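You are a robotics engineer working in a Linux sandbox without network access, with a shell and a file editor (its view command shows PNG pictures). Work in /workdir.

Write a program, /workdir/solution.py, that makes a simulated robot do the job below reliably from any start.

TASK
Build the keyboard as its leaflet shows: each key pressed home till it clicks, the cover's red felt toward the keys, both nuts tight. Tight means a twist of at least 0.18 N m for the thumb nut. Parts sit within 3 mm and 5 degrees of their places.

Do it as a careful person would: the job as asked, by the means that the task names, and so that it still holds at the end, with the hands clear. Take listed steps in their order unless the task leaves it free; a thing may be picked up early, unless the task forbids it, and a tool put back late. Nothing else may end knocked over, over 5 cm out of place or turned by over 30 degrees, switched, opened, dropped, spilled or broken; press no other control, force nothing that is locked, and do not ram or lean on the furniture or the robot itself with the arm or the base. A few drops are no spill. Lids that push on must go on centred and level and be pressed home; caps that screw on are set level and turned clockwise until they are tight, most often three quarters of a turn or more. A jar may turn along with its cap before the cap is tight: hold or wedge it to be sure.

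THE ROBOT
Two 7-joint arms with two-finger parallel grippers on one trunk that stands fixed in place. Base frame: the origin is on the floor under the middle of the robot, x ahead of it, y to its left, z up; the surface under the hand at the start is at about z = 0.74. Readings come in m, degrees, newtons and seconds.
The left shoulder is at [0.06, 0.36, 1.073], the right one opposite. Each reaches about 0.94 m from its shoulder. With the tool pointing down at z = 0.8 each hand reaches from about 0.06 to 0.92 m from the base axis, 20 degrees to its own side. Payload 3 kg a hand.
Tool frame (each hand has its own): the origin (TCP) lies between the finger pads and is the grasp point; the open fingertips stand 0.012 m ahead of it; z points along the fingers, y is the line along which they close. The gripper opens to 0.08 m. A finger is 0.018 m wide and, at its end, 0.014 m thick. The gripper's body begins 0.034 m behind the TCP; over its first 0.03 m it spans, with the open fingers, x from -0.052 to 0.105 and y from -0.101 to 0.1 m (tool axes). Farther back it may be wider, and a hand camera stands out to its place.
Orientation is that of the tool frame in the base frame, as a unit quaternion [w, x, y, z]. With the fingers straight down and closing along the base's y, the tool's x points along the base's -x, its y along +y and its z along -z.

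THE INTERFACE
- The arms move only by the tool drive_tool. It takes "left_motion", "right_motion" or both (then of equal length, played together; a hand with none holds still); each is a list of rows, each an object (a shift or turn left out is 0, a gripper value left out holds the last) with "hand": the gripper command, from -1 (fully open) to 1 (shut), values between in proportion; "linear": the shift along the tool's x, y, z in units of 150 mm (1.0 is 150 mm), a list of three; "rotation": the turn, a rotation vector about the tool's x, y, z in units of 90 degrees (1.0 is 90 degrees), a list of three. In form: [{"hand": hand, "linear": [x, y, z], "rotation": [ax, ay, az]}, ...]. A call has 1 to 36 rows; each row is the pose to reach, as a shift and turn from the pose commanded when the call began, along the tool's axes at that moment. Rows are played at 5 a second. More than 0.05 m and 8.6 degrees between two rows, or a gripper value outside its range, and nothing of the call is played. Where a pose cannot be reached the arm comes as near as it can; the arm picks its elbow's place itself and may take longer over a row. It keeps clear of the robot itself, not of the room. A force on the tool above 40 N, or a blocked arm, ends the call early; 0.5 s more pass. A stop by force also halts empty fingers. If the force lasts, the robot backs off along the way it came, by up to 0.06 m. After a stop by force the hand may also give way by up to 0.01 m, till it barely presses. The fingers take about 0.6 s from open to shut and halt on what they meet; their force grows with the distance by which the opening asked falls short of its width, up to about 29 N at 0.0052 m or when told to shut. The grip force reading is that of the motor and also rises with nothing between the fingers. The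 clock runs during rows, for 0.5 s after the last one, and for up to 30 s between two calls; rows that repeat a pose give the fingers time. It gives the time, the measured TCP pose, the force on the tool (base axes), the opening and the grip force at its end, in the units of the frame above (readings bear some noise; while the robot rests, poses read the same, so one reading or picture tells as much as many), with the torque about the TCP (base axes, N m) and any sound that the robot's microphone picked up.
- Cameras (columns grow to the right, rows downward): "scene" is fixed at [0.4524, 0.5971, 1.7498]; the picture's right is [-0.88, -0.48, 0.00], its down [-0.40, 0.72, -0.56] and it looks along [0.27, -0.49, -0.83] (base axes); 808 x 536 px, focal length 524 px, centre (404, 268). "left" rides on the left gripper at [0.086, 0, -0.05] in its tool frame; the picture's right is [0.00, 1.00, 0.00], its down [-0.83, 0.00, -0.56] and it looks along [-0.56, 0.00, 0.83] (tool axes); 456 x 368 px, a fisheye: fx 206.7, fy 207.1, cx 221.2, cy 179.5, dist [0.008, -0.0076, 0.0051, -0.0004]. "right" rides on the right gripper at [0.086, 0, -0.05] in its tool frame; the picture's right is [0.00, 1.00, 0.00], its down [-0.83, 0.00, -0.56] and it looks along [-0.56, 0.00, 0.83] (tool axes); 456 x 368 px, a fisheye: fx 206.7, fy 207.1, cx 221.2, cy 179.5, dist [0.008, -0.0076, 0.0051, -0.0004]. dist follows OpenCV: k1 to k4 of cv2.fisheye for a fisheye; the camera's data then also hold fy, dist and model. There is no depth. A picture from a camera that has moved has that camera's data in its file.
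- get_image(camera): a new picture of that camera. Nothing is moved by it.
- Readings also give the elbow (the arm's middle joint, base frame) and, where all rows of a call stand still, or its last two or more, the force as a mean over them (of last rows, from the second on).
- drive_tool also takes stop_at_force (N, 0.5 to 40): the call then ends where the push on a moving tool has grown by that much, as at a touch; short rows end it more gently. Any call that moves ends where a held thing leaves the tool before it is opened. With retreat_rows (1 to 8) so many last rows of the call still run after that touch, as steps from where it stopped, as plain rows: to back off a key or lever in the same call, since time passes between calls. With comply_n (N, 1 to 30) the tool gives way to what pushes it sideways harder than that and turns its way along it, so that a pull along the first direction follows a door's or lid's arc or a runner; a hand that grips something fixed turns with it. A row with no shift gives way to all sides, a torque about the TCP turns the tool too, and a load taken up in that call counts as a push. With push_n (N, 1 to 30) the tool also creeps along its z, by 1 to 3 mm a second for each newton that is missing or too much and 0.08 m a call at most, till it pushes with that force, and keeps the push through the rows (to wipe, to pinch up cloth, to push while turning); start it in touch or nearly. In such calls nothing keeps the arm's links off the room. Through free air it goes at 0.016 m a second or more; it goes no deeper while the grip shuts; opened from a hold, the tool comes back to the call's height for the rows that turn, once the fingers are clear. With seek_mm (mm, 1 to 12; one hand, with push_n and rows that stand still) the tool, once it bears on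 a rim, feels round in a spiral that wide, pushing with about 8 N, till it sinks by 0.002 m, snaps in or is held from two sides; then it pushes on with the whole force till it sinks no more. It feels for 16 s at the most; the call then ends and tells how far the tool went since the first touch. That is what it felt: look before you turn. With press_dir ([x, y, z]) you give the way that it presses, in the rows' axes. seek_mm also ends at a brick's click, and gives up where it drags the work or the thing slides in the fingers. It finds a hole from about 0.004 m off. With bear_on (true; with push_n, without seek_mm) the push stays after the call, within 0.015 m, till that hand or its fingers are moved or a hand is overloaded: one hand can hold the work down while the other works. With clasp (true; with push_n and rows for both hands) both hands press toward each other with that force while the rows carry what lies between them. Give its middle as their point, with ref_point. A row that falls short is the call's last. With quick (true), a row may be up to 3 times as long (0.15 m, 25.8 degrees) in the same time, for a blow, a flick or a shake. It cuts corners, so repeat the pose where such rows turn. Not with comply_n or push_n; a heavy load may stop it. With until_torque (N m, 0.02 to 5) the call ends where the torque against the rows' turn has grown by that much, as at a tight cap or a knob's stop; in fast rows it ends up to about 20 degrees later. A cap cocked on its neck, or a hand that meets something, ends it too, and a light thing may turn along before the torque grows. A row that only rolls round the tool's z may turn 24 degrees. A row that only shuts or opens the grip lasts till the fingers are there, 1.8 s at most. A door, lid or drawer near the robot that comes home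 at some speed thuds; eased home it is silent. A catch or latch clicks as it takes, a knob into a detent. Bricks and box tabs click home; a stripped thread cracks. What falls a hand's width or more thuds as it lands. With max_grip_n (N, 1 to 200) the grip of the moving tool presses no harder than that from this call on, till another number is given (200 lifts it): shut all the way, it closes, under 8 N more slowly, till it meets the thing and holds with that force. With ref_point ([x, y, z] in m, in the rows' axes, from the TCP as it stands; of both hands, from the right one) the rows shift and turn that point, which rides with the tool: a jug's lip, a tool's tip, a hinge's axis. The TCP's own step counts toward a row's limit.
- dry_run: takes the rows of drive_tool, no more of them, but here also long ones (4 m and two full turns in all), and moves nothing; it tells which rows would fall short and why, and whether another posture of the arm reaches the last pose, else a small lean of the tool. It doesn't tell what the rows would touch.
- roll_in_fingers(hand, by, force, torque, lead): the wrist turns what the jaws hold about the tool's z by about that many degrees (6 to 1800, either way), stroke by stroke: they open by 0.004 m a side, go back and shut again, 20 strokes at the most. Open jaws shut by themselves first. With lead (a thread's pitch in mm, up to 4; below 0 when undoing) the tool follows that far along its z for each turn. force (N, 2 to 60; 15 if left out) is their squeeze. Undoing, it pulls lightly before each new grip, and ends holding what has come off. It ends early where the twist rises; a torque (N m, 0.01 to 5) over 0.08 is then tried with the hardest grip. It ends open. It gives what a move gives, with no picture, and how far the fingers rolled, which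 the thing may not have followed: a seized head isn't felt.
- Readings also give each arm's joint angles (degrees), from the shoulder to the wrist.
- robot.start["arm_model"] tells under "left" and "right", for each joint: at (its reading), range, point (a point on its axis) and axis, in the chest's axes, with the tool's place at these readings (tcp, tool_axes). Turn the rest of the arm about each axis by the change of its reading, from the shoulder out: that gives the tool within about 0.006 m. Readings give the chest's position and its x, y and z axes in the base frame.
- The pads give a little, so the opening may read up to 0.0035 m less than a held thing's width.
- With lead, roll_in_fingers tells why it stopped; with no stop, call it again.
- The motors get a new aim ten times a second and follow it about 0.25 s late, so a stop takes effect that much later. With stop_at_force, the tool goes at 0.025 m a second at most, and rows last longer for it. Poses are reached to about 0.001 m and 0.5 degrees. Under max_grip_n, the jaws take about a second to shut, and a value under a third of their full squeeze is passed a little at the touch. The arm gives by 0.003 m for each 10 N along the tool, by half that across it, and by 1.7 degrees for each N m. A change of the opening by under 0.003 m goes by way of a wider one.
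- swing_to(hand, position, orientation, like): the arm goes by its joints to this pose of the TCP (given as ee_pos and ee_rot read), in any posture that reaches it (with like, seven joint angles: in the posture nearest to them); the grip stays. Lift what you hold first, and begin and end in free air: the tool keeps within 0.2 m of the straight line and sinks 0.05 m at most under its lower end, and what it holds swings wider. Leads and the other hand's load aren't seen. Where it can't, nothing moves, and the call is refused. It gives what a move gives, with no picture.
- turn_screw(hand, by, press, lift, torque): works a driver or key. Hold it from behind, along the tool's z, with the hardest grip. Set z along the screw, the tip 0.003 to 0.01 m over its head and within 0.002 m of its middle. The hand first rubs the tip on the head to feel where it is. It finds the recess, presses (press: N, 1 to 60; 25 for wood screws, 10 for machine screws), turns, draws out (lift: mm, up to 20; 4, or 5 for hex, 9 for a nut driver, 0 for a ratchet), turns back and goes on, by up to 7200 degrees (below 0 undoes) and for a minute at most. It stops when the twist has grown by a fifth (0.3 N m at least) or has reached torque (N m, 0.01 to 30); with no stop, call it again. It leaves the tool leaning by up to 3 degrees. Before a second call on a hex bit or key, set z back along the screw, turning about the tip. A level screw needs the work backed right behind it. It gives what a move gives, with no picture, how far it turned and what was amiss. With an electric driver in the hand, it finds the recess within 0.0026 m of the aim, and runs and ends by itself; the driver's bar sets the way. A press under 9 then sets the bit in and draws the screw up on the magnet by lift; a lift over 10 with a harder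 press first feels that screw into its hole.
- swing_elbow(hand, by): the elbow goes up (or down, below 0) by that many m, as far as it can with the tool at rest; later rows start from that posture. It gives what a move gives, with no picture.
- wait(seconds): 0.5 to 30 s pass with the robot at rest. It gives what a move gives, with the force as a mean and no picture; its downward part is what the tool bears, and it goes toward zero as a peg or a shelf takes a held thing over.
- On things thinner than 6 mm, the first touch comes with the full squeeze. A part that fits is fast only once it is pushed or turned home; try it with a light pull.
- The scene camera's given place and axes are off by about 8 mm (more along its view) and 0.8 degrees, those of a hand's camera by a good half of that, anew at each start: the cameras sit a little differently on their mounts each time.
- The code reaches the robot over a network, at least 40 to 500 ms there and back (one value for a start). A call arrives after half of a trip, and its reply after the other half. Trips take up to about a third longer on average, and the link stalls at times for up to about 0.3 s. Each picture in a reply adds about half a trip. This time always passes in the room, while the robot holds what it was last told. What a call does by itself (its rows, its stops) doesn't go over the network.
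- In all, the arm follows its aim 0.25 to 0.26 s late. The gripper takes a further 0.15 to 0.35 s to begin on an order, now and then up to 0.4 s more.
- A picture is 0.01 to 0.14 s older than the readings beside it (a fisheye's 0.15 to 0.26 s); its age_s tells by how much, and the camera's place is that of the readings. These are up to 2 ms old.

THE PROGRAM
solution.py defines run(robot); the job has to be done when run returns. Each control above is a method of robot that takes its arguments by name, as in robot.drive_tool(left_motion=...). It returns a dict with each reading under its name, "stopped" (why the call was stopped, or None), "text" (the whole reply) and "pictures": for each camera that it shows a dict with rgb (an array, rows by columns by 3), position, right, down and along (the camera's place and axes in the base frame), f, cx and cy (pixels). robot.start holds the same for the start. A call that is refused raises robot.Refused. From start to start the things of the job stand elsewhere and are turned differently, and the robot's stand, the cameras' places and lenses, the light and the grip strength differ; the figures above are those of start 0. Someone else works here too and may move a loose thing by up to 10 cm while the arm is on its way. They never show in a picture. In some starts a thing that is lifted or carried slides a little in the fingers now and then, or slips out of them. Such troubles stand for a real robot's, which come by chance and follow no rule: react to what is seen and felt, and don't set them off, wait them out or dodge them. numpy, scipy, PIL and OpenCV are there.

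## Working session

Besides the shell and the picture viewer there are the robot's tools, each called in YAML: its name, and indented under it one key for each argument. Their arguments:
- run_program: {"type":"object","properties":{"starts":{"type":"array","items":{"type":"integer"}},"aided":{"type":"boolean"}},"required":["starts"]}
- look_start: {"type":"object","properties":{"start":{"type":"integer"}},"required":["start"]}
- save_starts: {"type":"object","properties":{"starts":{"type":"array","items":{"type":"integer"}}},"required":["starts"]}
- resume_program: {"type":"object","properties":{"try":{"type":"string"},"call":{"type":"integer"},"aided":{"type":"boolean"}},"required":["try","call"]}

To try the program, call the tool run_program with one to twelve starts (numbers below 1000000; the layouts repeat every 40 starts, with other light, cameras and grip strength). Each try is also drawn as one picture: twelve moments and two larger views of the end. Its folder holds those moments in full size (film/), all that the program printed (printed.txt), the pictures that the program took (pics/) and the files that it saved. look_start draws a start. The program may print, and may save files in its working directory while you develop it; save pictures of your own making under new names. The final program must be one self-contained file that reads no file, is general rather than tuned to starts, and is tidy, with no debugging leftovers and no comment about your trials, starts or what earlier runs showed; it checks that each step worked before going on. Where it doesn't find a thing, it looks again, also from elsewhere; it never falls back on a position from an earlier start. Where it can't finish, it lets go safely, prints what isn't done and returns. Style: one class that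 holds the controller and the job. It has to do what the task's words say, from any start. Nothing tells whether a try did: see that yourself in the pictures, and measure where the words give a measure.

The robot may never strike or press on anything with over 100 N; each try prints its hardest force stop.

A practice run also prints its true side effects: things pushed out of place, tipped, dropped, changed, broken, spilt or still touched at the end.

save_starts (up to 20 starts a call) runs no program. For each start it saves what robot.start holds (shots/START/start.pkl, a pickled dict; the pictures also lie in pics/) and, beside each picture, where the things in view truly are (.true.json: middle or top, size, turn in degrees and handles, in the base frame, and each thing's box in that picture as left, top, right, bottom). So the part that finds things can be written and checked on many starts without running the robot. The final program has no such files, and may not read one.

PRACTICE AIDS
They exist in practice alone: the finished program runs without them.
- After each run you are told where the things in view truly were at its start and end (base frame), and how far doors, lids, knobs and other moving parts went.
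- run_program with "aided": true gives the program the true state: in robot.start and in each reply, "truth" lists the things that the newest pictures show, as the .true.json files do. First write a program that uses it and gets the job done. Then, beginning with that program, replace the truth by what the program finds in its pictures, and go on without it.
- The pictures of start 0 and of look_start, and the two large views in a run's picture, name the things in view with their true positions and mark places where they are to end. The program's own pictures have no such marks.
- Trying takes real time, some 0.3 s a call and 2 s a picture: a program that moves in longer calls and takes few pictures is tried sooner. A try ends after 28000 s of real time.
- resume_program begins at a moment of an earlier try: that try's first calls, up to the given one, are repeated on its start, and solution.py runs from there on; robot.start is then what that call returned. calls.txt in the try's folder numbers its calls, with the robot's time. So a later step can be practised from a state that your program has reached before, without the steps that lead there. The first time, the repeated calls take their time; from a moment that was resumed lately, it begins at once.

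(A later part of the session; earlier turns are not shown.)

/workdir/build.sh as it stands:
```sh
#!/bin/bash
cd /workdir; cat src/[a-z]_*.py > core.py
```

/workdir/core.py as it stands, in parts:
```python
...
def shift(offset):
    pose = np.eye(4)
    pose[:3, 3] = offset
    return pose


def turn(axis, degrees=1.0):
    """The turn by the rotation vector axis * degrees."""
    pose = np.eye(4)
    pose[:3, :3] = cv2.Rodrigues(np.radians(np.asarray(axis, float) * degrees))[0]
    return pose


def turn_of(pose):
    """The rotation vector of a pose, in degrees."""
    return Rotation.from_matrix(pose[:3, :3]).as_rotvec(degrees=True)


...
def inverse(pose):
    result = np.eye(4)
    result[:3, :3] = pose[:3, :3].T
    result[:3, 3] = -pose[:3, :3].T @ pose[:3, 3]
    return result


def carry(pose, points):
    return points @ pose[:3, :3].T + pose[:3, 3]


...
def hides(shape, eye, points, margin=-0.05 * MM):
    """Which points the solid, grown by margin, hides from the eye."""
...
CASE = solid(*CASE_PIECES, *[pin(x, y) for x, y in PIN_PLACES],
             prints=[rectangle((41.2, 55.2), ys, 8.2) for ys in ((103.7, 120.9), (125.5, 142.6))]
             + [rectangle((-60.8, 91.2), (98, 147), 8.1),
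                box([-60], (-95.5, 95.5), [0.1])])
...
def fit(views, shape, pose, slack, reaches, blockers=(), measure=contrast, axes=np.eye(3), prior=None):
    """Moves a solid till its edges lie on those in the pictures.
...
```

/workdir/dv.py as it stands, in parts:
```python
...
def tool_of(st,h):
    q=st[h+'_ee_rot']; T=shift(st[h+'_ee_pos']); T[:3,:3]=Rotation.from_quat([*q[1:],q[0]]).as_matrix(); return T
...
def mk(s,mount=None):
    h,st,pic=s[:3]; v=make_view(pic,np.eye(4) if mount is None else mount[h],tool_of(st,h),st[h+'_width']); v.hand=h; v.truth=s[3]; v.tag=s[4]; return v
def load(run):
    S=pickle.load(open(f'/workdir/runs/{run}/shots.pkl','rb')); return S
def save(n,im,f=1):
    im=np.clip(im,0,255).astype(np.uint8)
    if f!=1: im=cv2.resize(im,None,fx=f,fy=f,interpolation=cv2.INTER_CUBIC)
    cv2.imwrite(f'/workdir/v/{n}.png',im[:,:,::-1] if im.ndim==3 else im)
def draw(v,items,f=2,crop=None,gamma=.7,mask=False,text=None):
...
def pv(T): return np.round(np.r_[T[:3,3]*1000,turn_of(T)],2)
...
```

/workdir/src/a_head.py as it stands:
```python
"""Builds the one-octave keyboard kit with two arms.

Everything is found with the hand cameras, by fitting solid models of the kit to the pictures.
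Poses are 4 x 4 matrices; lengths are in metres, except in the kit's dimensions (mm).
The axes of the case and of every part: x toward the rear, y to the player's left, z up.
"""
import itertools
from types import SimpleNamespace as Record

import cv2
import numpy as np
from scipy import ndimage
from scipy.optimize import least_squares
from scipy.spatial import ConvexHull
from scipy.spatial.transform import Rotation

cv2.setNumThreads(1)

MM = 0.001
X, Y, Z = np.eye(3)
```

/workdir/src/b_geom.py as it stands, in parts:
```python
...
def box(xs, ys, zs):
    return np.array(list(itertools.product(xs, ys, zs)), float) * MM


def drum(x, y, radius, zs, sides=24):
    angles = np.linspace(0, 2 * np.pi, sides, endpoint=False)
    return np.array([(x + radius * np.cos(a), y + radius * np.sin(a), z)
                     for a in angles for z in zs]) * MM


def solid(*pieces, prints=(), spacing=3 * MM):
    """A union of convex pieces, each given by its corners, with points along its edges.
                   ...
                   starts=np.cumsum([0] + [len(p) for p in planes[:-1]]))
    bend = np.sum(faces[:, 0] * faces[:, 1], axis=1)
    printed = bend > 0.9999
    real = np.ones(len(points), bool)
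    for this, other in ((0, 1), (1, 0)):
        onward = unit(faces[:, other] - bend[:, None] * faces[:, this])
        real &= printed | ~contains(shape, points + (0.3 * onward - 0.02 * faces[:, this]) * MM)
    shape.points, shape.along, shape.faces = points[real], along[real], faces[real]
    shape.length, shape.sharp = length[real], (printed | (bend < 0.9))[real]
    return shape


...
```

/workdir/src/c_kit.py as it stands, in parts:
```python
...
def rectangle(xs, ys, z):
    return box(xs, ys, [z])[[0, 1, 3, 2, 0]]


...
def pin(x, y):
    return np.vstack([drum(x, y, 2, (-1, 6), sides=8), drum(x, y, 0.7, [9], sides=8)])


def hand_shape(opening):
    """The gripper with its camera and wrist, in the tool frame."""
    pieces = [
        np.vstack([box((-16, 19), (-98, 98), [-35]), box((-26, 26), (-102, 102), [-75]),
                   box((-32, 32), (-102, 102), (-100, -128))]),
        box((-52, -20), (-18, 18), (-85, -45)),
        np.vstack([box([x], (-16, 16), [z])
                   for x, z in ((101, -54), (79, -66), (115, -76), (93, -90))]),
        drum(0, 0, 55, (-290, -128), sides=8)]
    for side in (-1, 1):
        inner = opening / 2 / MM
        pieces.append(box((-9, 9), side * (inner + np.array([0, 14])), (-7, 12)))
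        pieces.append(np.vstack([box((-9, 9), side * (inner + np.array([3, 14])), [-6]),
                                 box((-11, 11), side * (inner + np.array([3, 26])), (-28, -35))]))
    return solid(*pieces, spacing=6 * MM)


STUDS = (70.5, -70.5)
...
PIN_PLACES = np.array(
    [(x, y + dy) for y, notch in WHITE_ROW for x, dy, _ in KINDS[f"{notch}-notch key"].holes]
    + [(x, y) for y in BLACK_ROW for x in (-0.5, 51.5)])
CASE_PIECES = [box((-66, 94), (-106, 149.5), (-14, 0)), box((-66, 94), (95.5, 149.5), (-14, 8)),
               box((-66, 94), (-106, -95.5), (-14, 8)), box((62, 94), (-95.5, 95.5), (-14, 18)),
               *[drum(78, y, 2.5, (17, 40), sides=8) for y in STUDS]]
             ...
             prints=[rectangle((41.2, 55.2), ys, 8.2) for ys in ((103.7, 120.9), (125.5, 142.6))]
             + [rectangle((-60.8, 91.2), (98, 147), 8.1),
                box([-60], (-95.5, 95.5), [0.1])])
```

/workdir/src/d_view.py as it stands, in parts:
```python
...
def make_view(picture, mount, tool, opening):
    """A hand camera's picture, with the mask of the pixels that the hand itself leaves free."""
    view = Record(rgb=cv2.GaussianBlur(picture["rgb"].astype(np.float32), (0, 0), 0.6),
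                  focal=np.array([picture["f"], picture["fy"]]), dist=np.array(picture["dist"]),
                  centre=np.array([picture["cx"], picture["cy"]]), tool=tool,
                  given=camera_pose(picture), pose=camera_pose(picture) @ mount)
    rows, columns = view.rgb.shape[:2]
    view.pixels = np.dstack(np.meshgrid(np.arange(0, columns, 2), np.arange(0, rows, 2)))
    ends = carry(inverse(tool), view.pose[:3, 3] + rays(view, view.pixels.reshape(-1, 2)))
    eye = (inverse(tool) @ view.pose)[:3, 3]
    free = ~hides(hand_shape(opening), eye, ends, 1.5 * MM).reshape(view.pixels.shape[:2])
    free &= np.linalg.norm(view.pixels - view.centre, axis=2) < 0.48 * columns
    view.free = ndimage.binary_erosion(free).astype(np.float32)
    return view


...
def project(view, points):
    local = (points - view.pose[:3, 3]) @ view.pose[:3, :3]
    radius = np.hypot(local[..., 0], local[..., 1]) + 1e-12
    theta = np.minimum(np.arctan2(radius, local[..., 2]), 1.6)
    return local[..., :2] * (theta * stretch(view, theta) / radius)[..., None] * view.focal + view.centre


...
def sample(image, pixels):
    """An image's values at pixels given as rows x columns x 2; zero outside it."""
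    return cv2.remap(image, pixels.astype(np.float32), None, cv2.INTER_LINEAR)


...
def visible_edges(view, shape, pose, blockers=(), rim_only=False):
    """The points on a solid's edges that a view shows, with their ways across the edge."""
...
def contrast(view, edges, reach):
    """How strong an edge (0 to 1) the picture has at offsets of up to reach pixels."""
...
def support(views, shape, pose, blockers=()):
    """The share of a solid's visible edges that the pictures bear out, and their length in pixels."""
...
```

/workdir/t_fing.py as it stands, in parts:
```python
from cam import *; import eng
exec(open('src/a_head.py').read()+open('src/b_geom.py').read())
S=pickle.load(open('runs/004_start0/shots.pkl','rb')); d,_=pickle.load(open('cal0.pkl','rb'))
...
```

```bash
cd /workdir && python - <<'E'
import pickle
s=pickle.load(open('shots/0/start.pkl','rb'))
for j in s['arm_model']['left']['joints'] if 'joints' in s['arm_model']['left'] else [s['arm_model']['left']]: print(j)
print({k:(v if k!='rgb' else v.shape) for k,v in s['pictures']['left'].items()})
E
cat runs/011_start0/calls.txt | head -12; sed -n 1,14p runs/011_start0/log.txt | cut -c1-400; ls -la --time-style=full-iso runs/011_start0 | head -20
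```

```text
{'at': [34.98, -12.12, 7.08, 134.51, 1.76, 57.53, 40.98], 'range': [[-164.0, 164.0], [-99.0, 99.0], [-164.0, 164.0], [6.0, 174.0], [-164.0, 164.0], [-33.0, 179.0], [-209.0, 119.0]], 'point': [[0.06, 0.36, 0.0], [0.06, 0.36, 0.0], [0.0056, 0.398, 0.309], [0.0654, 0.3438, 0.3261], [0.3418, 0.1005, 0.1896], [0.3418, 0.1005, 0.1896], [0.4083, 0.0428, 0.0826]], 'axis': [[0.0, 0.0, -1.0], [0.5733, 0.8194, 0.0], [0.172, -0.1204, -0.9777], [0.6677, 0.744, 0.0259], [-0.6371, 0.5531, 0.5368], [0.6556, 0.7551, 0.0], [0.0, 0.0, 1.0]], 'slides': [False, False, False, False, False, False, False], 'tcp': [0.4083, 0.0428, -0.0174], 'tool_axes': [[-1.0, -0.0003, 0.0], [-0.0003, 1.0, 0.0], [0.0, 0.0, -1.0]]}
{'position': array([0.3219, 0.0429, 1.105 ]), 'right': array([-4.e-04,  1.e+00,  5.e-04]), 'down': array([ 8.273e-01, -1.000e-04,  5.618e-01]), 'along': array([ 5.618e-01,  6.000e-04, -8.273e-01]), 'f': 206.7, 'cx': 221.2, 'cy': 179.5, 'fy': 207.1, 'dist': array([ 0.008 , -0.0076,  0.0051, -0.0004]), 'model': 'fisheye', 'age_s': 0.187, 'rgb': (368, 456, 3)}
1 2.4 s drive_tool
2 4.2 s drive_tool
3 6.7 s drive_tool
4 8.1 s drive_tool
5 9.6 s drive_tool
6 9.7 s get_image
7 12.2 s drive_tool
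8 14.8 s drive_tool
9 16.1 s drive_tool
10 16.2 s get_image
11 17.7 s drive_tool
12 19.1 s drive_tool
shut
time_s: 4.2
left_ee_pos: [0.4012, 0.4987, 1.0499]
left_ee_rot: [0.0, 0.0, 1.0, 0.0]
left_wrist_force: [-0.9, 1.0, 0.9]
left_mean force: [-0.09, 0.08, -0.11]
left_moment: [0.01, -0.01, 0.01]
left_width: 0.0802
left_finger_force: 0.0
left_joint angles: [8.5, -34.9, -29.1, 151.5, -18.5, 61.2, -6.8]
left_elbow: [-0.0551, 0.4202, 1.3726]
right_ee_pos: [0.4715, -0.284, 1.0849]
right_ee_rot: [0.0, -0.001, 1.0, 0.0]
right_wrist_force: [0.1, -0.1, 0.0]
total 5080
drwxr-xr-x  4 agent agent    4096 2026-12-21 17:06:28.436891826 +0000 .
drwxr-xr-x 16 agent agent    4096 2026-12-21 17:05:01.496888830 +0000 ..
-rw-r--r--  1 agent agent     525 1970-01-01 00:00:00.000000000 +0000 calls.txt
drwxr-xr-x  2 agent agent    4096 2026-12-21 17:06:28.420891826 +0000 film
-rw-r--r--  1 agent agent 1074078 1970-01-01 00:00:00.000000000 +0000 film.png
-rw-r--r--  1 agent agent    8288 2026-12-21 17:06:17.324891443 +0000 log.txt
drwxr-xr-x  2 agent agent    4096 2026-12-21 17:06:18.862643499 +0000 pics
-rw-r--r--  1 agent agent     943 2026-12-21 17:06:18.876891497 +0000 printed.txt
-rw-r--r--  1 agent agent 4076698 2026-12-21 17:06:18.884891497 +0000 shots.pkl
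-rw-r--r--  1 agent agent    5386 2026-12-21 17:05:01.503276786 +0000 solution.py
```

```bash
cd /workdir && python - <<'E'
import re
p='src/a_head.py'; s=open(p).read(); s=s.replace("import itertools\n","import functools\nimport itertools\n"); open(p,'w').write(s)
p='src/c_kit.py'; s=open(p).read()
s=s.replace('''def hand_shape(opening):
    """The gripper with its camera and wrist, in the tool frame."""''','''@functools.cache
def hand_shape(opening_mm):
    """The gripper with its camera and wrist, in the tool frame."""''').replace("inner = opening / 2 / MM","inner = opening_mm / 2")
s=s.replace("rectangle((-60.8, 91.2), (98, 147), 8.1)","rectangle((-60.8, 90.3), (98.7, 147), 8.1)")
open(p,'w').write(s)
p='src/d_view.py'; s=open(p).read()
s=s.replace("free = ~hides(hand_shape(opening), eye, ends, 1.5 * MM).reshape(view.pixels.shape[:2])","hand = hand_shape(round(opening / MM))\n    free = ~hides(hand, eye, ends, 1.5 * MM).reshape(view.pixels.shape[:2])")
open(p,'w').write(s)
E
cat > src/e_case.py <<'E'


# ---------------------------------------------------------------- the case and the cameras' mounts

def plan_grid(middle, half_x, half_y, cell):
    """Points (rows along x, columns along y) on a level rectangle."""
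    xs, ys = (np.arange(-round(h / cell), round(h / cell) + 1) * cell for h in (half_x, half_y))
    return np.dstack([*np.meshgrid(xs, ys, indexing="ij"), np.zeros((len(xs), len(ys)))]) + middle


def spot_case(view, middle, half_x, half_y):
    """Where the case's brass pins and red rim fit a picture best, and how well (up to 1)."""
    red, green, blue = np.log(view.rgb + 8).transpose(2, 0, 1)
    free = cv2.resize(view.free, red.shape[::-1])
    brass = cv2.morphologyEx(np.minimum(red, green + 0.15) - blue, cv2.MORPH_TOPHAT, np.ones((13, 13)))
    cues = np.dstack([np.clip(brass / 0.3 - 0.3, 0, 1),
                      np.clip((red - green - 0.15) / 0.15, 0, 1) * (green < blue + 0.2)]) * free[..., None]
    cell = 2 * MM
    grid = plan_grid(middle + 4 * MM * Z, half_x + 0.17, half_y + 0.17, cell)
    seen = cv2.GaussianBlur(sample(cues.astype(np.float32), project(view, grid)), (0, 0), 1)
    best = Record(score=-1)
    for yaw in range(-20, 21, 2):
        x, y, _ = (plan_grid(np.zeros(3), 0.17, 0.17, cell) @ turn(Z, yaw)[:3, :3] / MM).transpose(2, 0, 1)
        bed = (abs(x) < 60) & (abs(y) < 95)
        panel = (abs(x - 15) < 75) & (abs(y - 123) < 24)
        rim = (x > -68) & (x < 94) & (y > -108) & (y < 151) & ~bed & ~panel & ((x < 0) | (abs(y) > 95))
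        pins = np.any([np.hypot(x - a, y - b) < 3 for a, b in PIN_PLACES], axis=0)
        score = sum(cv2.matchTemplate(seen[..., i].copy(), (mark / mark.sum() - bed / bed.sum()).astype(np.float32),
                                      cv2.TM_CCORR) * weight for i, mark, weight in ((0, pins, 1.0), (1, rim, 0.4)))
        row, column = np.unravel_index(score.argmax(), score.shape)
        if score.max() > best.score:
            place = grid[row + len(x) // 2, column + len(x) // 2] - 4 * MM * Z
            best = Record(score=score.max(), pose=shift(place) @ turn(Z, yaw))
    return best


def solve_mounts(sightings, case):
    """The case's pose and each camera's offset from its given pose.

    A sighting holds a hand, its camera's given pose, and the case's pose as that camera saw it.
    """
    def small(values):
        return shift(values[:3] * MM) @ turn(values[3:])

    def unpack(values):
        return case @ small(values[:6]), {"left": small(values[6:12]), "right": small(values[12:])}

    def misses(values):
        pose, mounts = unpack(values)
        rows = [[(pose[2, 3] - CASE_Z) / (0.7 * MM)], pose[:2, 2] / 0.001,
                values[6:] / np.tile([4, 4, 4, 0.5, 0.5, 0.5], 2)]
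        for hand, given, seen in sightings:
            error = inverse(pose) @ given @ mounts[hand] @ seen
            rows += [error[:3, 3] / (0.7 * MM), turn_of(error) / 0.3]
        return np.concatenate(rows)

    return unpack(least_squares(misses, np.zeros(18), loss="soft_l1", f_scale=2).x)
E
cat >> src/c_kit.py <<'E'

TABLE_Z, BOARD_Z, CASE_Z = 0.74, 0.752, 0.766
E
./build.sh; cat > t12.py <<'E'
from dv import *
L=pickle.load(open('layouts.pkl','rb'))
for n in range(0,40,2):
    st=pickle.load(open(f'shots/{n}/start.pkl','rb')); out=[]
    for h in ('left','right'):
        v=make_view(st['pictures'][h],np.eye(4),tool_of(st,h),0.08); t=time.time()
        b=spot_case(v,np.array([.7,0,CASE_Z]),.15,.2); out.append(f'{b.score:.2f} {np.round((b.pose[:2,3]-L[n][0])*1000+[14.2,21.3])} {turn_of(b.pose)[2]:.0f}')
    print(n,out,round(time.time()-t,2))
E
python t12.py
```

```text
0 ['0.51 [ 0. -3.] 0', '0.64 [ 2. -1.] 0'] 0.87
2 ['0.67 [-6.  7.] 0', '0.71 [ 0. -7.] 0'] 0.86
4 ['0.71 [-8.  1.] 0', '0.79 [-2. -7.] 0'] 0.54
6 ['0.76 [0. 3.] 0', '0.83 [-4.  1.] 0'] 0.52
8 ['0.71 [ 0. -7.] 0', '0.52 [-4. -9.] 0'] 0.56
10 ['0.65 [ 0. -7.] 0', '0.73 [4. 5.] 0'] 0.64
12 ['0.69 [ 6. -1.] 0', '0.72 [8. 9.] 0'] 0.84
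14 ['0.79 [-8. -1.] 0', '0.68 [-6. -7.] 0'] 0.79
16 ['0.76 [-4. -3.] 0', '0.72 [4. 7.] 0'] 0.52
18 ['0.73 [4. 5.] 0', '0.84 [-6. -7.] 0'] 0.53
20 ['0.82 [-2.  1.] 0', '0.63 [2. 1.] 0'] 0.48
22 ['0.92 [-2. -3.] 0', '0.75 [2. 1.] 0'] 0.6
24 ['0.70 [-6.  1.] 0', '0.61 [-8. -7.] 0'] 0.78
26 ['0.69 [-4. -9.] 0', '0.61 [ -6. -25.] 0'] 0.82
28 ['0.70 [-4.  5.] 0', '0.60 [2. 1.] 0'] 0.83
30 ['0.82 [-2.  3.] 0', '0.66 [-4. -7.] 0'] 0.77
32 ['0.92 [-2.  5.] 0', '0.54 [ 8. -9.] 0'] 0.76
34 ['0.62 [-6.  9.] 0', '0.39 [-6.  1.] 2'] 0.66
36 ['0.71 [-6. -5.] 0', '0.74 [0. 3.] 0'] 0.46
38 ['0.65 [ 2. -3.] 0', '0.77 [0. 1.] 0'] 0.47
```

```bash
cd /workdir && cat >> dv.py <<'E'
LAY=pickle.load(open('/workdir/layouts.pkl','rb'))
def calib(S,n,tags=('case','base'),quiet=False):
    V=[mk(s) for s in S if s[4] in tags]; C=shift([*(LAY[n%40][0]-[.0142,.0213]),CASE_Z]); sight=[]
    for v in V:
        b=spot_case(v,C[:3,3],.03,.03); T=fit([v],CASE,b.pose,(6,6,6,1,1,1),(6,4,3,2,1.5,1.5)); s=support([v],CASE,T)[0]
        if not quiet: print('  ',v.hand,'%.2f %.2f'%(b.score,s),pv(inverse(C)@T))
        if s>.4: sight.append((v.hand,v.given,inverse(v.pose)@T))
    C,M=solve_mounts(sight,C)
    if not quiet:
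        print(n,pv(C),{h:pv(M[h]) for h in M})
        print('   resid',np.array([pv(inverse(C)@g@M[h]@k) for h,g,k in sight]))
    return C,M
E
cat > t13.py <<'E'
from dv import *
out={}
for n in (0,2,4,13,18,28,35):
    S=load('004_start0') if n==0 else load(f'005_start{n}')[0]
    out[n]=calib(S,n,quiet=n not in(0,2,13))
    print(n,pv(out[n][0]),{h:pv(m) for h,m in out[n][1].items()})
pickle.dump(out,open('cal.pkl','wb'))
E
python t13.py
```

```text
   left 0.72 0.65 [ 2.49 -2.14 -1.25 -0.29  0.56  0.44]
   left 0.68 0.63 [ 2.44 -2.3  -1.73 -0.19  0.47  0.46]
   left 0.69 0.64 [ 2.56 -2.39 -1.77 -0.22  0.51  0.46]
   left 0.57 0.64 [ 3.14  1.54 -2.23  0.04 -0.17  0.42]
   left 0.63 0.66 [ 0.16 -3.14 -1.88 -0.12  0.78  0.4 ]
   left 0.60 0.62 [-3.13  0.25 -2.39  0.25  0.03  0.45]
   left 0.74 0.54 [ 2.07 -1.82 -0.82 -0.48  0.08 -0.1 ]
   left 0.61 0.62 [ 1.76 -2.18 -2.06 -0.09  0.39  0.53]
   left 0.55 0.56 [ 3.31 -1.02 -2.55 -0.   -0.52 -0.1 ]
   left 0.47 0.59 [ 2.37 -2.5  -1.2  -0.17  0.67  0.38]
   right 0.78 0.61 [ 2.95 -1.03  0.69  0.22  0.57 -0.04]
   right 0.75 0.62 [ 2.99 -1.03  0.78  0.43  0.64 -0.02]
   right 0.78 0.62 [ 2.96 -0.63  0.24  0.32  0.6   0.02]
   right 0.71 0.64 [-1.02 -2.13  0.02 -0.1   0.08 -0.16]
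   right 0.75 0.62 [ 3.81  3.34  0.06  0.35  0.32 -0.03]
   right 0.70 0.56 [-0.07  4.71  0.02 -0.22 -0.53 -0.17]
   right 0.82 0.50 [ 1.2  -0.97  1.86  0.34  0.46 -0.03]
   right 0.66 0.62 [ 3.16 -1.6  -0.13  0.51  0.38 -0.09]
0 [709.98 -70.57 765.44   0.04   0.05   0.12] {'left': array([ 2.4 , -1.75, -2.39, -0.25,  0.09,  0.36]), 'right': array([ 2.23, -3.73, -0.68, -0.31, -0.06, -0.27])}
   resid [[-0.12 -0.15  0.37 -0.06  0.26  0.08]
 [ 0.02 -0.3   0.1   0.05  0.17  0.1 ]
 [ 0.2  -0.26 -0.02  0.02  0.21  0.1 ]
 [-0.47 -0.31 -0.49  0.33 -0.05  0.06]
 [ 0.31 -0.38  0.01 -0.13  0.36  0.04]
 [ 0.04 -1.25 -0.39 -0.15  0.01  0.09]
 [-0.72  0.07  0.04 -0.17 -0.21 -0.33]
 [-0.26 -0.45  0.5   0.08  0.1   0.12]
 [ 0.63  0.28 -0.29  0.23 -0.82 -0.46]
 [-0.28 -0.3  -0.09  0.11  0.37  0.07]
 [ 0.11  0.24  0.2  -0.02  0.22  0.03]
 [-0.08  0.21  0.04  0.19  0.29  0.05]
 [ 0.35  0.34 -0.5   0.08  0.25  0.09]
 [-0.08  0.36 -0.19 -0.49  0.12 -0.08]
 [ 0.59  0.71 -0.27  0.53 -0.03  0.05]
 [ 0.58  0.74 -0.57  0.1  -0.47 -0.1 ]
 [-1.02  0.38  0.46  0.04  0.11 -0.06]
 [ 0.04 -0.13  0.58  0.34  0.03  0.04]]
0 [709.98 -70.57 765.44   0.04   0.05   0.12] {'left': array([ 2.4 , -1.75, -2.39, -0.25,  0.09,  0.36]), 'right': array([ 2.23, -3.73, -0.68, -0.31, -0.06, -0.27])}
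   left 0.44 0.55 [  6.2    5.46 -12.65  -0.85   0.31  -0.19]
   left 0.42 0.43 [ 0.83  1.07 -7.39  0.93 -0.04  0.08]
   right 0.89 0.67 [-0.58 -4.93  3.02 -0.49  0.17 -0.17]
   right 0.55 0.61 [ 2.88  0.49  2.13  0.07 -0.26 -0.22]
2 [ 659.21 -118.28  765.88    0.      0.02   -0.17] {'left': array([-1.16,  1.82, -9.62, -0.01, -0.14,  0.02]), 'right': array([ 4.63, -0.43,  2.31,  0.02,  0.34,  0.22])}
   resid [[ 2.72  0.81 -3.32 -0.96  0.27 -0.12]
 [-1.1   1.59  1.79  0.91  0.04  0.15]
 [ 0.92 -2.01  0.08 -0.08  0.17  0.01]
 [-2.01 -0.67 -0.02  0.12  0.13 -0.04]]
2 [ 659.21 -118.28  765.88    0.      0.02   -0.17] {'left': array([-1.16,  1.82, -9.62, -0.01, -0.14,  0.02]), 'right': array([ 4.63, -0.43,  2.31,  0.02,  0.34,  0.22])}
4 [659.16 -21.49 766.06   0.02   0.02  -0.37] {'left': array([ 3.05,  1.74,  1.24, -0.33, -0.39, -0.11]), 'right': array([ 7.39,  2.13,  3.89, -0.19,  0.1 , -0.38])}
   left 0.81 0.69 [ 2.81 -3.07 -1.59  0.15  0.89  0.36]
   left 0.75 0.72 [-2.6  -3.68 -2.89  0.38  0.29  0.22]
   right 0.71 0.68 [-1.8   2.11 -4.51 -0.04  0.82 -0.06]
   right 0.66 0.67 [-0.62 -1.14 -5.32  0.14 -0.06 -0.08]
13 [660.09 -20.9  765.85   0.01   0.03   0.25] {'left': array([ 3.34, -3.22, -3.41, -0.55,  0.04,  0.04]), 'right': array([-1.68,  3.15, -3.01, -0.3 ,  0.19, -0.22])}
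   resid [[-0.31  0.02  0.25  0.18  0.31  0.1 ]
 [-0.04 -0.47 -0.28 -0.16  0.12 -0.04]
 [-0.07  0.48  0.22 -0.02  0.49 -0.02]
 [ 0.42 -0.03 -0.35  0.43 -0.1  -0.04]]
13 [660.09 -20.9  765.85   0.01   0.03   0.25] {'left': array([ 3.34, -3.22, -3.41, -0.55,  0.04,  0.04]), 'right': array([-1.68,  3.15, -3.01, -0.3 ,  0.19, -0.22])}
18 [661.41 -19.96 765.75   0.01   0.03   0.04] {'left': array([-1.08,  1.81, -9.6 ,  0.06,  0.06,  0.24]), 'right': array([ 1.09,  5.05,  0.39, -0.44,  0.23,  0.03])}
28 [710.52 -71.1  766.    -0.01   0.02  -0.05] {'left': array([-4.69,  0.89, -6.67,  0.01, -0.06, -0.42]), 'right': array([-0.73, -5.24,  3.01, -0.46, -0.03, -0.02])}
35 [710.    27.67 765.98   0.02   0.02   0.22] {'left': array([-3.5 , -4.74,  1.25, -0.37, -0.39,  0.03]), 'right': array([ 4.58,  2.  , -3.74, -0.23,  0.2 ,  0.22])}
```

```bash
cd /workdir && cat > t14.py <<'E'
from dv import *
cal=pickle.load(open('cal.pkl','rb')); ims=[]
S=load('004_start0'); C,M=cal[0]
for i,p in [(9,(-40,35,4)),(9,(-64,100,0)),(36,(-40,-82,4)),(36,(-64,-104,0)),(7,(62,-90,10)),(7,(78,70,30)),(35,(45,50,4)),(8,(90,145,5))]:
    v=mk(S[i],M); T=fit([v],CASE,C,(5,5,5,1,1,1),(4,3,2,1.5))
    ims.append(draw(v,[(CASE,T)],f=9,crop=(carry(T,np.array(p)*MM),24),gamma=.6))
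save('a',grid(ims,4))
E
python t14.py
```

```text
(no output)
```

View /workdir/v/a.png

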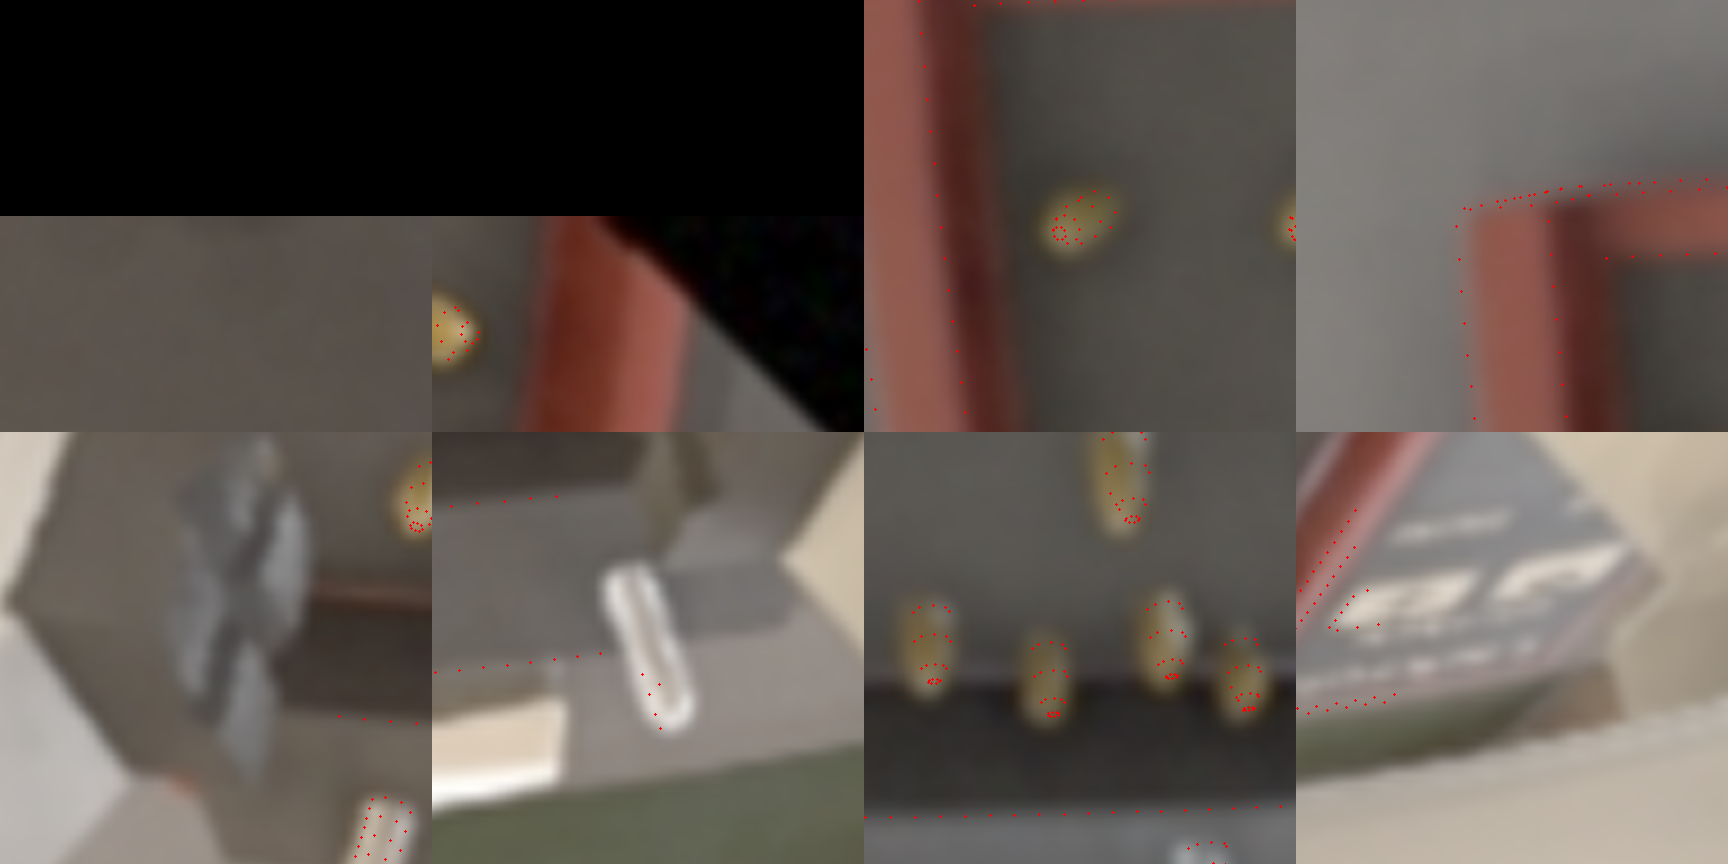

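```bash
cd /workdir && cat >> dv.py <<'E'
def face_report(shape,pairs,keyf=None,sig=1.0,slack=(5,5,5,1,1,1),minw=5,reach=2.5):
    """joint LS of face offsets and per-view poses. pairs: (view,pose,[blockers])"""
    idx={}; rows=[]
    for vi,(v,pose,*bl) in enumerate(pairs):
        e=visible_edges(v,shape,pose,*bl)
        if not len(e.points): continue
        off,s=contrast(v,e,reach); pk=s*(s==ndimage.maximum_filter1d(s,3)); pk[:,[0,-1]]=0; b=(pk*np.exp(-.5*(off/reach)**2)).argmax(1)
        P=carry(inverse(pose),e.points); Mv=e.across@pose[:3,:3]
        src=np.argmin(np.linalg.norm(shape.points[None]-P[:,None],axis=2),1)
        for i in range(len(P)):
            n1,n2=shape.faces[src[i]]
            if n1@n2>.9999: n2=np.cross(n1,shape.along[src[i]]); n2=n2*np.sign(n2@[1,.9,.8]); pr='p'
            else: pr=''
            B=np.linalg.pinv(np.array([n1,n2])); c=Mv[i]@B; ent=[]
            for n,cc in zip((n1,n2),c):
                k=keyf(P[i],n) if keyf else None
                if k is None: k=pr+str((np.round(n,2)+0).tolist())+' %.1f'%(n@P[i]*1000)
                ent.append((idx.setdefault(k,len(idx)),cc))
            rows.append((vi,ent,np.r_[Mv[i],np.radians(np.cross(P[i],Mv[i]))*1000],e.pixel[i]*1000,off[b[i]],e.weight[i]*pk[i,b[i]]**2))
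    K=len(idx); N=K+6*len(pairs); A=np.zeros((len(rows),N)); y=np.array([r[4] for r in rows]); w0=np.array([r[5] for r in rows])
    for j,(vi,ent,J,px,_,_) in enumerate(rows):
        for k,c in ent: A[j,k]+=c/px
        A[j,K+6*vi:K+6*vi+6]=J/px
    Pr=np.diag(np.r_[np.full(K,1/sig**2),np.tile(1/np.array(slack,float)**2,len(pairs))]); x=np.zeros(N)
    for sp in (2,1,.7,.6,.5,.5):
        w=.15*w0/(1+((A@x-y)/sp)**2)**2; H=(A.T*w)@A; x=np.linalg.solve(H+Pr,(A.T*w)@y)
    for k,i in sorted(idx.items()):
        if H[i,i]>minw: print(f'{k}: {x[i]:+.2f} ({H[i,i]:.0f})',end=' | ')
    print('\nmean pose step',x[K:].reshape(-1,6).mean(0))
E
cat > t15.py <<'E'
from dv import *
cal=pickle.load(open('cal.pkl','rb')); P=[];E=[]
for n in (0,4,13,18,28,35):
    S=load('004_start0') if n==0 else load(f'005_start{n}')[0]; C,M=cal[n]
    for s in S:
        if s[4] in('case','base'):
            v=mk(s,M); T=fit([v],CASE,C,(5,5,5,1,1,1),(4,3,2,1.5)); P.append((v,T)); E.append(pv(inverse(C)@T))
print(np.mean(E,0),np.std(E,0))
def keyf(p,n):
    if np.min(np.linalg.norm(PIN_PLACES-p[:2]*1000,axis=1))<3.5 and p[2]>-1e-4: return 'pin nz=%.1f'%n[2]
    if p[2]>.0181 : return 'stud nz=%.1f'%n[2]
face_report(CASE,P,keyf)
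E
python t15.py
```

```text
[ 0.    0.   -0.02  0.07  0.12 -0.  ] [0.37 0.43 0.29 0.2  0.28 0.11]
[-1.0, 0.0, 0.0] -62.0: +0.32 (326) | [-1.0, 0.0, 0.0] 66.0: -0.27 (713) | [0.0, -1.0, 0.0] -95.5: -0.21 (259) | [0.0, -1.0, 0.0] 106.0: -0.14 (180) | [0.0, -1.0, 0.0] 95.5: +0.01 (31) | [0.0, 0.0, -1.0] 14.0: -2.14 (10) | [0.0, 0.0, 1.0] 0.0: -1.04 (53) | [0.0, 0.0, 1.0] 18.0: -0.29 (387) | [0.0, 0.0, 1.0] 8.0: -0.23 (278) | [0.0, 1.0, 0.0] -95.5: -0.28 (235) | [0.0, 1.0, 0.0] 149.5: +0.61 (152) | [0.0, 1.0, 0.0] 95.5: -0.23 (21) | [1.0, 0.0, 0.0] 94.0: -0.18 (133) | p[0.0, 0.0, 1.0] 0.1: -0.42 (99) | p[0.0, 0.0, 1.0] 8.1: +0.69 (222) | p[0.0, 0.0, 1.0] 8.2: +0.47 (104) | p[0.0, 1.0, 0.0] 103.7: -0.13 (34) | p[0.0, 1.0, 0.0] 120.9: -0.24 (27) | p[0.0, 1.0, 0.0] 125.5: -0.22 (26) | p[0.0, 1.0, 0.0] 142.6: -0.17 (21) | p[0.0, 1.0, 0.0] 147.0: -0.06 (212) | p[0.0, 1.0, 0.0] 98.7: +0.41 (316) | p[1.0, 0.0, 0.0] -60.0: +0.06 (703) | p[1.0, 0.0, 0.0] -60.8: -0.05 (131) | p[1.0, 0.0, 0.0] 41.2: -0.14 (69) | p[1.0, 0.0, 0.0] 55.2: -0.35 (52) | p[1.0, 0.0, 0.0] 90.3: -1.04 (23) | pin nz=-0.0: +0.37 (566) | pin nz=0.0: +0.18 (408) | pin nz=0.4: +0.45 (820) | pin nz=1.0: +0.42 (38) | stud nz=-0.0: +0.14 (94) | stud nz=0.0: +0.41 (152) | stud nz=1.0: -1.31 (9) | 
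mean pose step [-0.01 -0.14  0.07 -0.12 -0.18 -0.  ]
```

```bash
cd /workdir && python - <<'E'
p='src/b_geom.py'; s=open(p).read(); s=s.replace("(bend < 0.9)","(bend < 0.5)"); open(p,'w').write(s)
p='src/c_kit.py'; s=open(p).read()
a=s.index("CASE_PIECES = ");
s=s[:a]+'''CASE_PIECES = [box((-65.8, 94), (-106, 150), (-14, -0.3)), box((-65.8, 94), (95.7, 150), (-14, 8)),
               box((-65.8, 94), (-106, -95.7), (-14, 8)), box((61.8, 94), (-95.5, 95.5), (-14, 17.8)),
               *[drum(78, y, 2.7, (17, 39), sides=8) for y in STUDS]]
CASE = solid(*CASE_PIECES, *[pin(x, y) for x, y in PIN_PLACES],
             prints=[rectangle((41, 55), ys, 8.6) for ys in ((103.5, 120.7), (125.3, 142.5))]
             + [rectangle((-60.8, 89.5), (99, 147), 8.6), box([-60], (-95.5, 95.5), [-0.2])])

# The bench, in the axes of the case: the board under it and the leaflet stand behind it.
TABLE_Z, BOARD_Z, CASE_Z = 0.74, 0.752, 0.766
BOARD = solid(box((-162, 179), (-369, 411), (-26, -14)), spacing=10 * MM)
STAND = solid(box((184, 215), (-575, 617), (56, 74)), spacing=10 * MM)
'''
s=s.replace("np.vstack([drum(x, y, 2, (-1, 6), sides=8), drum(x, y, 0.7, [9], sides=8)])","np.vstack([drum(x, y, 2.3, (-1, 6.4), sides=8), drum(x, y, 1.1, [9.4], sides=8)])")
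open(p,'w').write(s)
E
./build.sh; cat > t16.py <<'E'
from dv import *
cal={}
for n in (0,2,4,13,18,28,35):
    S=load('004_start0') if n==0 else load(f'005_start{n}')[0]
    cal[n]=calib(S,n,quiet=n!=2); print(n,pv(cal[n][0]),{h:pv(m) for h,m in cal[n][1].items()})
pickle.dump(cal,open('cal.pkl','wb'))
P=[]
for n in (4,13,18,28,35):
    S=load(f'005_start{n}')[0]; C,M=cal[n]
    V=[mk(s,M) for s in S if s[4]=='survey']
    T=fit(V,BOARD,C,(10,10,1,.1,.1,2),(6,4,3,2),[(CASE,C)]); print(n,pv(inverse(C)@T),support(V,BOARD,T,[(CASE,C)]))
    P+=[(v,C) for v in V]
face_report(BOARD,P,slack=(1,1,1,.2,.2,.2),sig=3)
face_report(STAND,P,slack=(1,1,1,.2,.2,.2),sig=5,reach=4)
S=load('004_start0'); C,M=cal[0]
save('a',grid([draw(v,[(BOARD,T),(STAND,T)],f=2) for v,T in (P[4],P[11],(mk(S[8],M),C),(mk(S[10],M),C))],2))
E
python t16.py; python t15.py
```

```text
0 [710.04 -70.72 765.71   0.02   0.01   0.19] {'left': array([ 2.43, -0.85, -2.65, -0.02,  0.11,  0.31]), 'right': array([ 2.23, -2.8 , -1.1 , -0.09, -0.08, -0.36])}
   left 0.44 0.41 [ 2.04  6.67 -8.04  0.87 -0.07  0.36]
   left 0.42 0.41 [-0.09  2.38 -6.42  1.07  0.03 -0.05]
   right 0.89 0.72 [-0.69 -5.01  3.03 -0.42 -0.01 -0.15]
   right 0.55 0.69 [ 2.82 -0.07  2.48  0.06 -0.31 -0.24]
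2 [ 658.43 -118.83  765.91    0.03    0.01    0.03] {'left': array([-0.97,  1.72, -6.09, -0.11, -0.5 , -0.32]), 'right': array([ 4.78, -0.74,  2.27,  0.08,  0.38,  0.11])}
   resid [[ 1.75  1.24 -0.61  0.26 -0.19  0.32]
 [-1.65  1.13  0.42  0.83  0.58 -0.1 ]
 [ 1.37 -1.35 -0.09 -0.07  0.05 -0.05]
 [-1.44 -1.05  0.16  0.02  0.06 -0.14]]
2 [ 658.43 -118.83  765.91    0.03    0.01    0.03] {'left': array([-0.97,  1.72, -6.09, -0.11, -0.5 , -0.32]), 'right': array([ 4.78, -0.74,  2.27,  0.08,  0.38,  0.11])}
4 [659.04 -21.56 766.04   0.02   0.    -0.4 ] {'left': array([ 3.24,  2.22,  1.21, -0.22, -0.47, -0.08]), 'right': array([ 7.61,  2.22,  3.87, -0.15,  0.08, -0.41])}
13 [660.   -20.99 765.84   0.01   0.01   0.25] {'left': array([ 3.45, -2.74, -3.56, -0.43, -0.02,  0.05]), 'right': array([-1.61,  3.27, -3.06, -0.25,  0.21, -0.23])}
18 [661.29 -19.87 765.74   0.     0.02   0.02] {'left': array([-0.83,  2.14, -9.52,  0.18,  0.04,  0.23]), 'right': array([ 1.34,  5.27,  0.34, -0.38,  0.21, -0.01])}
28 [710.47 -71.15 765.98  -0.01   0.    -0.1 ] {'left': array([-4.52,  1.36, -6.67,  0.1 , -0.08, -0.38]), 'right': array([-0.97, -4.97,  2.74, -0.44,  0.07,  0.09])}
35 [709.83  27.78 765.97   0.01   0.     0.21] {'left': array([-3.52, -4.52,  1.02, -0.29, -0.4 , -0.  ]), 'right': array([ 3.95,  2.16, -3.77, -0.2 ,  0.38,  0.27])}
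4 [ 1.73  0.58 -0.76 -0.    0.05  0.28] (np.float64(0.6063424070466523), np.float64(4533.108952781454))
13 [ 1.03  0.81 -1.34 -0.07  0.05 -0.2 ] (np.float64(0.624812305232699), np.float64(4503.198615806447))
18 [ 0.83  0.45 -1.08 -0.01  0.06  0.  ] (np.float64(0.619381134437618), np.float64(2186.087663380214))
28 [ 1.81  0.68 -1.47  0.03  0.08  0.13] (np.float64(0.7007294139254135), np.float64(5119.351699462861))
35 [ 1.44  0.56 -1.57 -0.    0.11 -0.14] (np.float64(0.6085655491678131), np.float64(4905.905871082677))
[-1.0, 0.0, 0.0] 162.0: -1.41 (95) | [0.0, -1.0, 0.0] 369.0: -0.31 (49) | [0.0, 0.0, 1.0] -14.0: -1.46 (76) | [0.0, 1.0, 0.0] 411.0: +0.64 (55) | [1.0, 0.0, 0.0] 179.0: +0.51 (43) | 
mean pose step [ 0.01  0.    0.   -0.01 -0.    0.01]
[-1.0, 0.0, 0.0] -184.0: -7.25 (23) | [0.0, 0.0, -1.0] -56.0: +1.44 (12) | [0.0, 0.0, 1.0] 74.0: -2.54 (57) | [1.0, 0.0, 0.0] 215.0: -0.61 (6) | 
mean pose step [ 0.01  0.   -0.    0.01  0.   -0.  ]
[ 0.   -0.02 -0.02  0.05  0.03 -0.  ] [0.33 0.42 0.19 0.08 0.15 0.06]
[-1.0, 0.0, 0.0] -61.8: +0.07 (333) | [-1.0, 0.0, 0.0] 65.8: -0.06 (704) | [0.0, -1.0, 0.0] -95.7: -0.06 (265) | [0.0, -1.0, 0.0] 106.0: -0.16 (186) | [0.0, -1.0, 0.0] 95.5: -0.05 (30) | [0.0, 0.0, -1.0] 14.0: -2.23 (12) | [0.0, 0.0, 1.0] -0.3: -0.82 (54) | [0.0, 0.0, 1.0] 17.8: -0.12 (382) | [0.0, 0.0, 1.0] 8.0: -0.14 (278) | [0.0, 1.0, 0.0] -95.7: -0.10 (226) | [0.0, 1.0, 0.0] 150.0: +0.17 (164) | [0.0, 1.0, 0.0] 95.5: -0.24 (21) | [1.0, 0.0, 0.0] 94.0: -0.17 (136) | p[0.0, 0.0, 1.0] -0.2: -0.20 (100) | p[0.0, 0.0, 1.0] 8.6: +0.26 (330) | p[0.0, 1.0, 0.0] 103.5: +0.03 (33) | p[0.0, 1.0, 0.0] 120.7: -0.08 (28) | p[0.0, 1.0, 0.0] 125.3: -0.04 (26) | p[0.0, 1.0, 0.0] 142.5: -0.13 (22) | p[0.0, 1.0, 0.0] 147.0: -0.02 (216) | p[0.0, 1.0, 0.0] 99.0: +0.17 (320) | p[1.0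, 0.0, 0.0] -60.0: +0.06 (706) | p[1.0, 0.0, 0.0] -60.8: -0.03 (131) | p[1.0, 0.0, 0.0] 41.0: -0.06 (71) | p[1.0, 0.0, 0.0] 55.0: -0.29 (53) | p[1.0, 0.0, 0.0] 89.5: -0.44 (26) | pin nz=-0.0: +0.01 (291) | pin nz=0.0: -0.09 (325) | pin nz=0.3: -0.09 (781) | pin nz=1.0: -0.35 (63) | stud nz=-0.0: -0.15 (50) | stud nz=0.0: +0.21 (90) | stud nz=1.0: -0.63 (14) | 
mean pose step [ 0.01 -0.05  0.13 -0.09 -0.04 -0.01]
```

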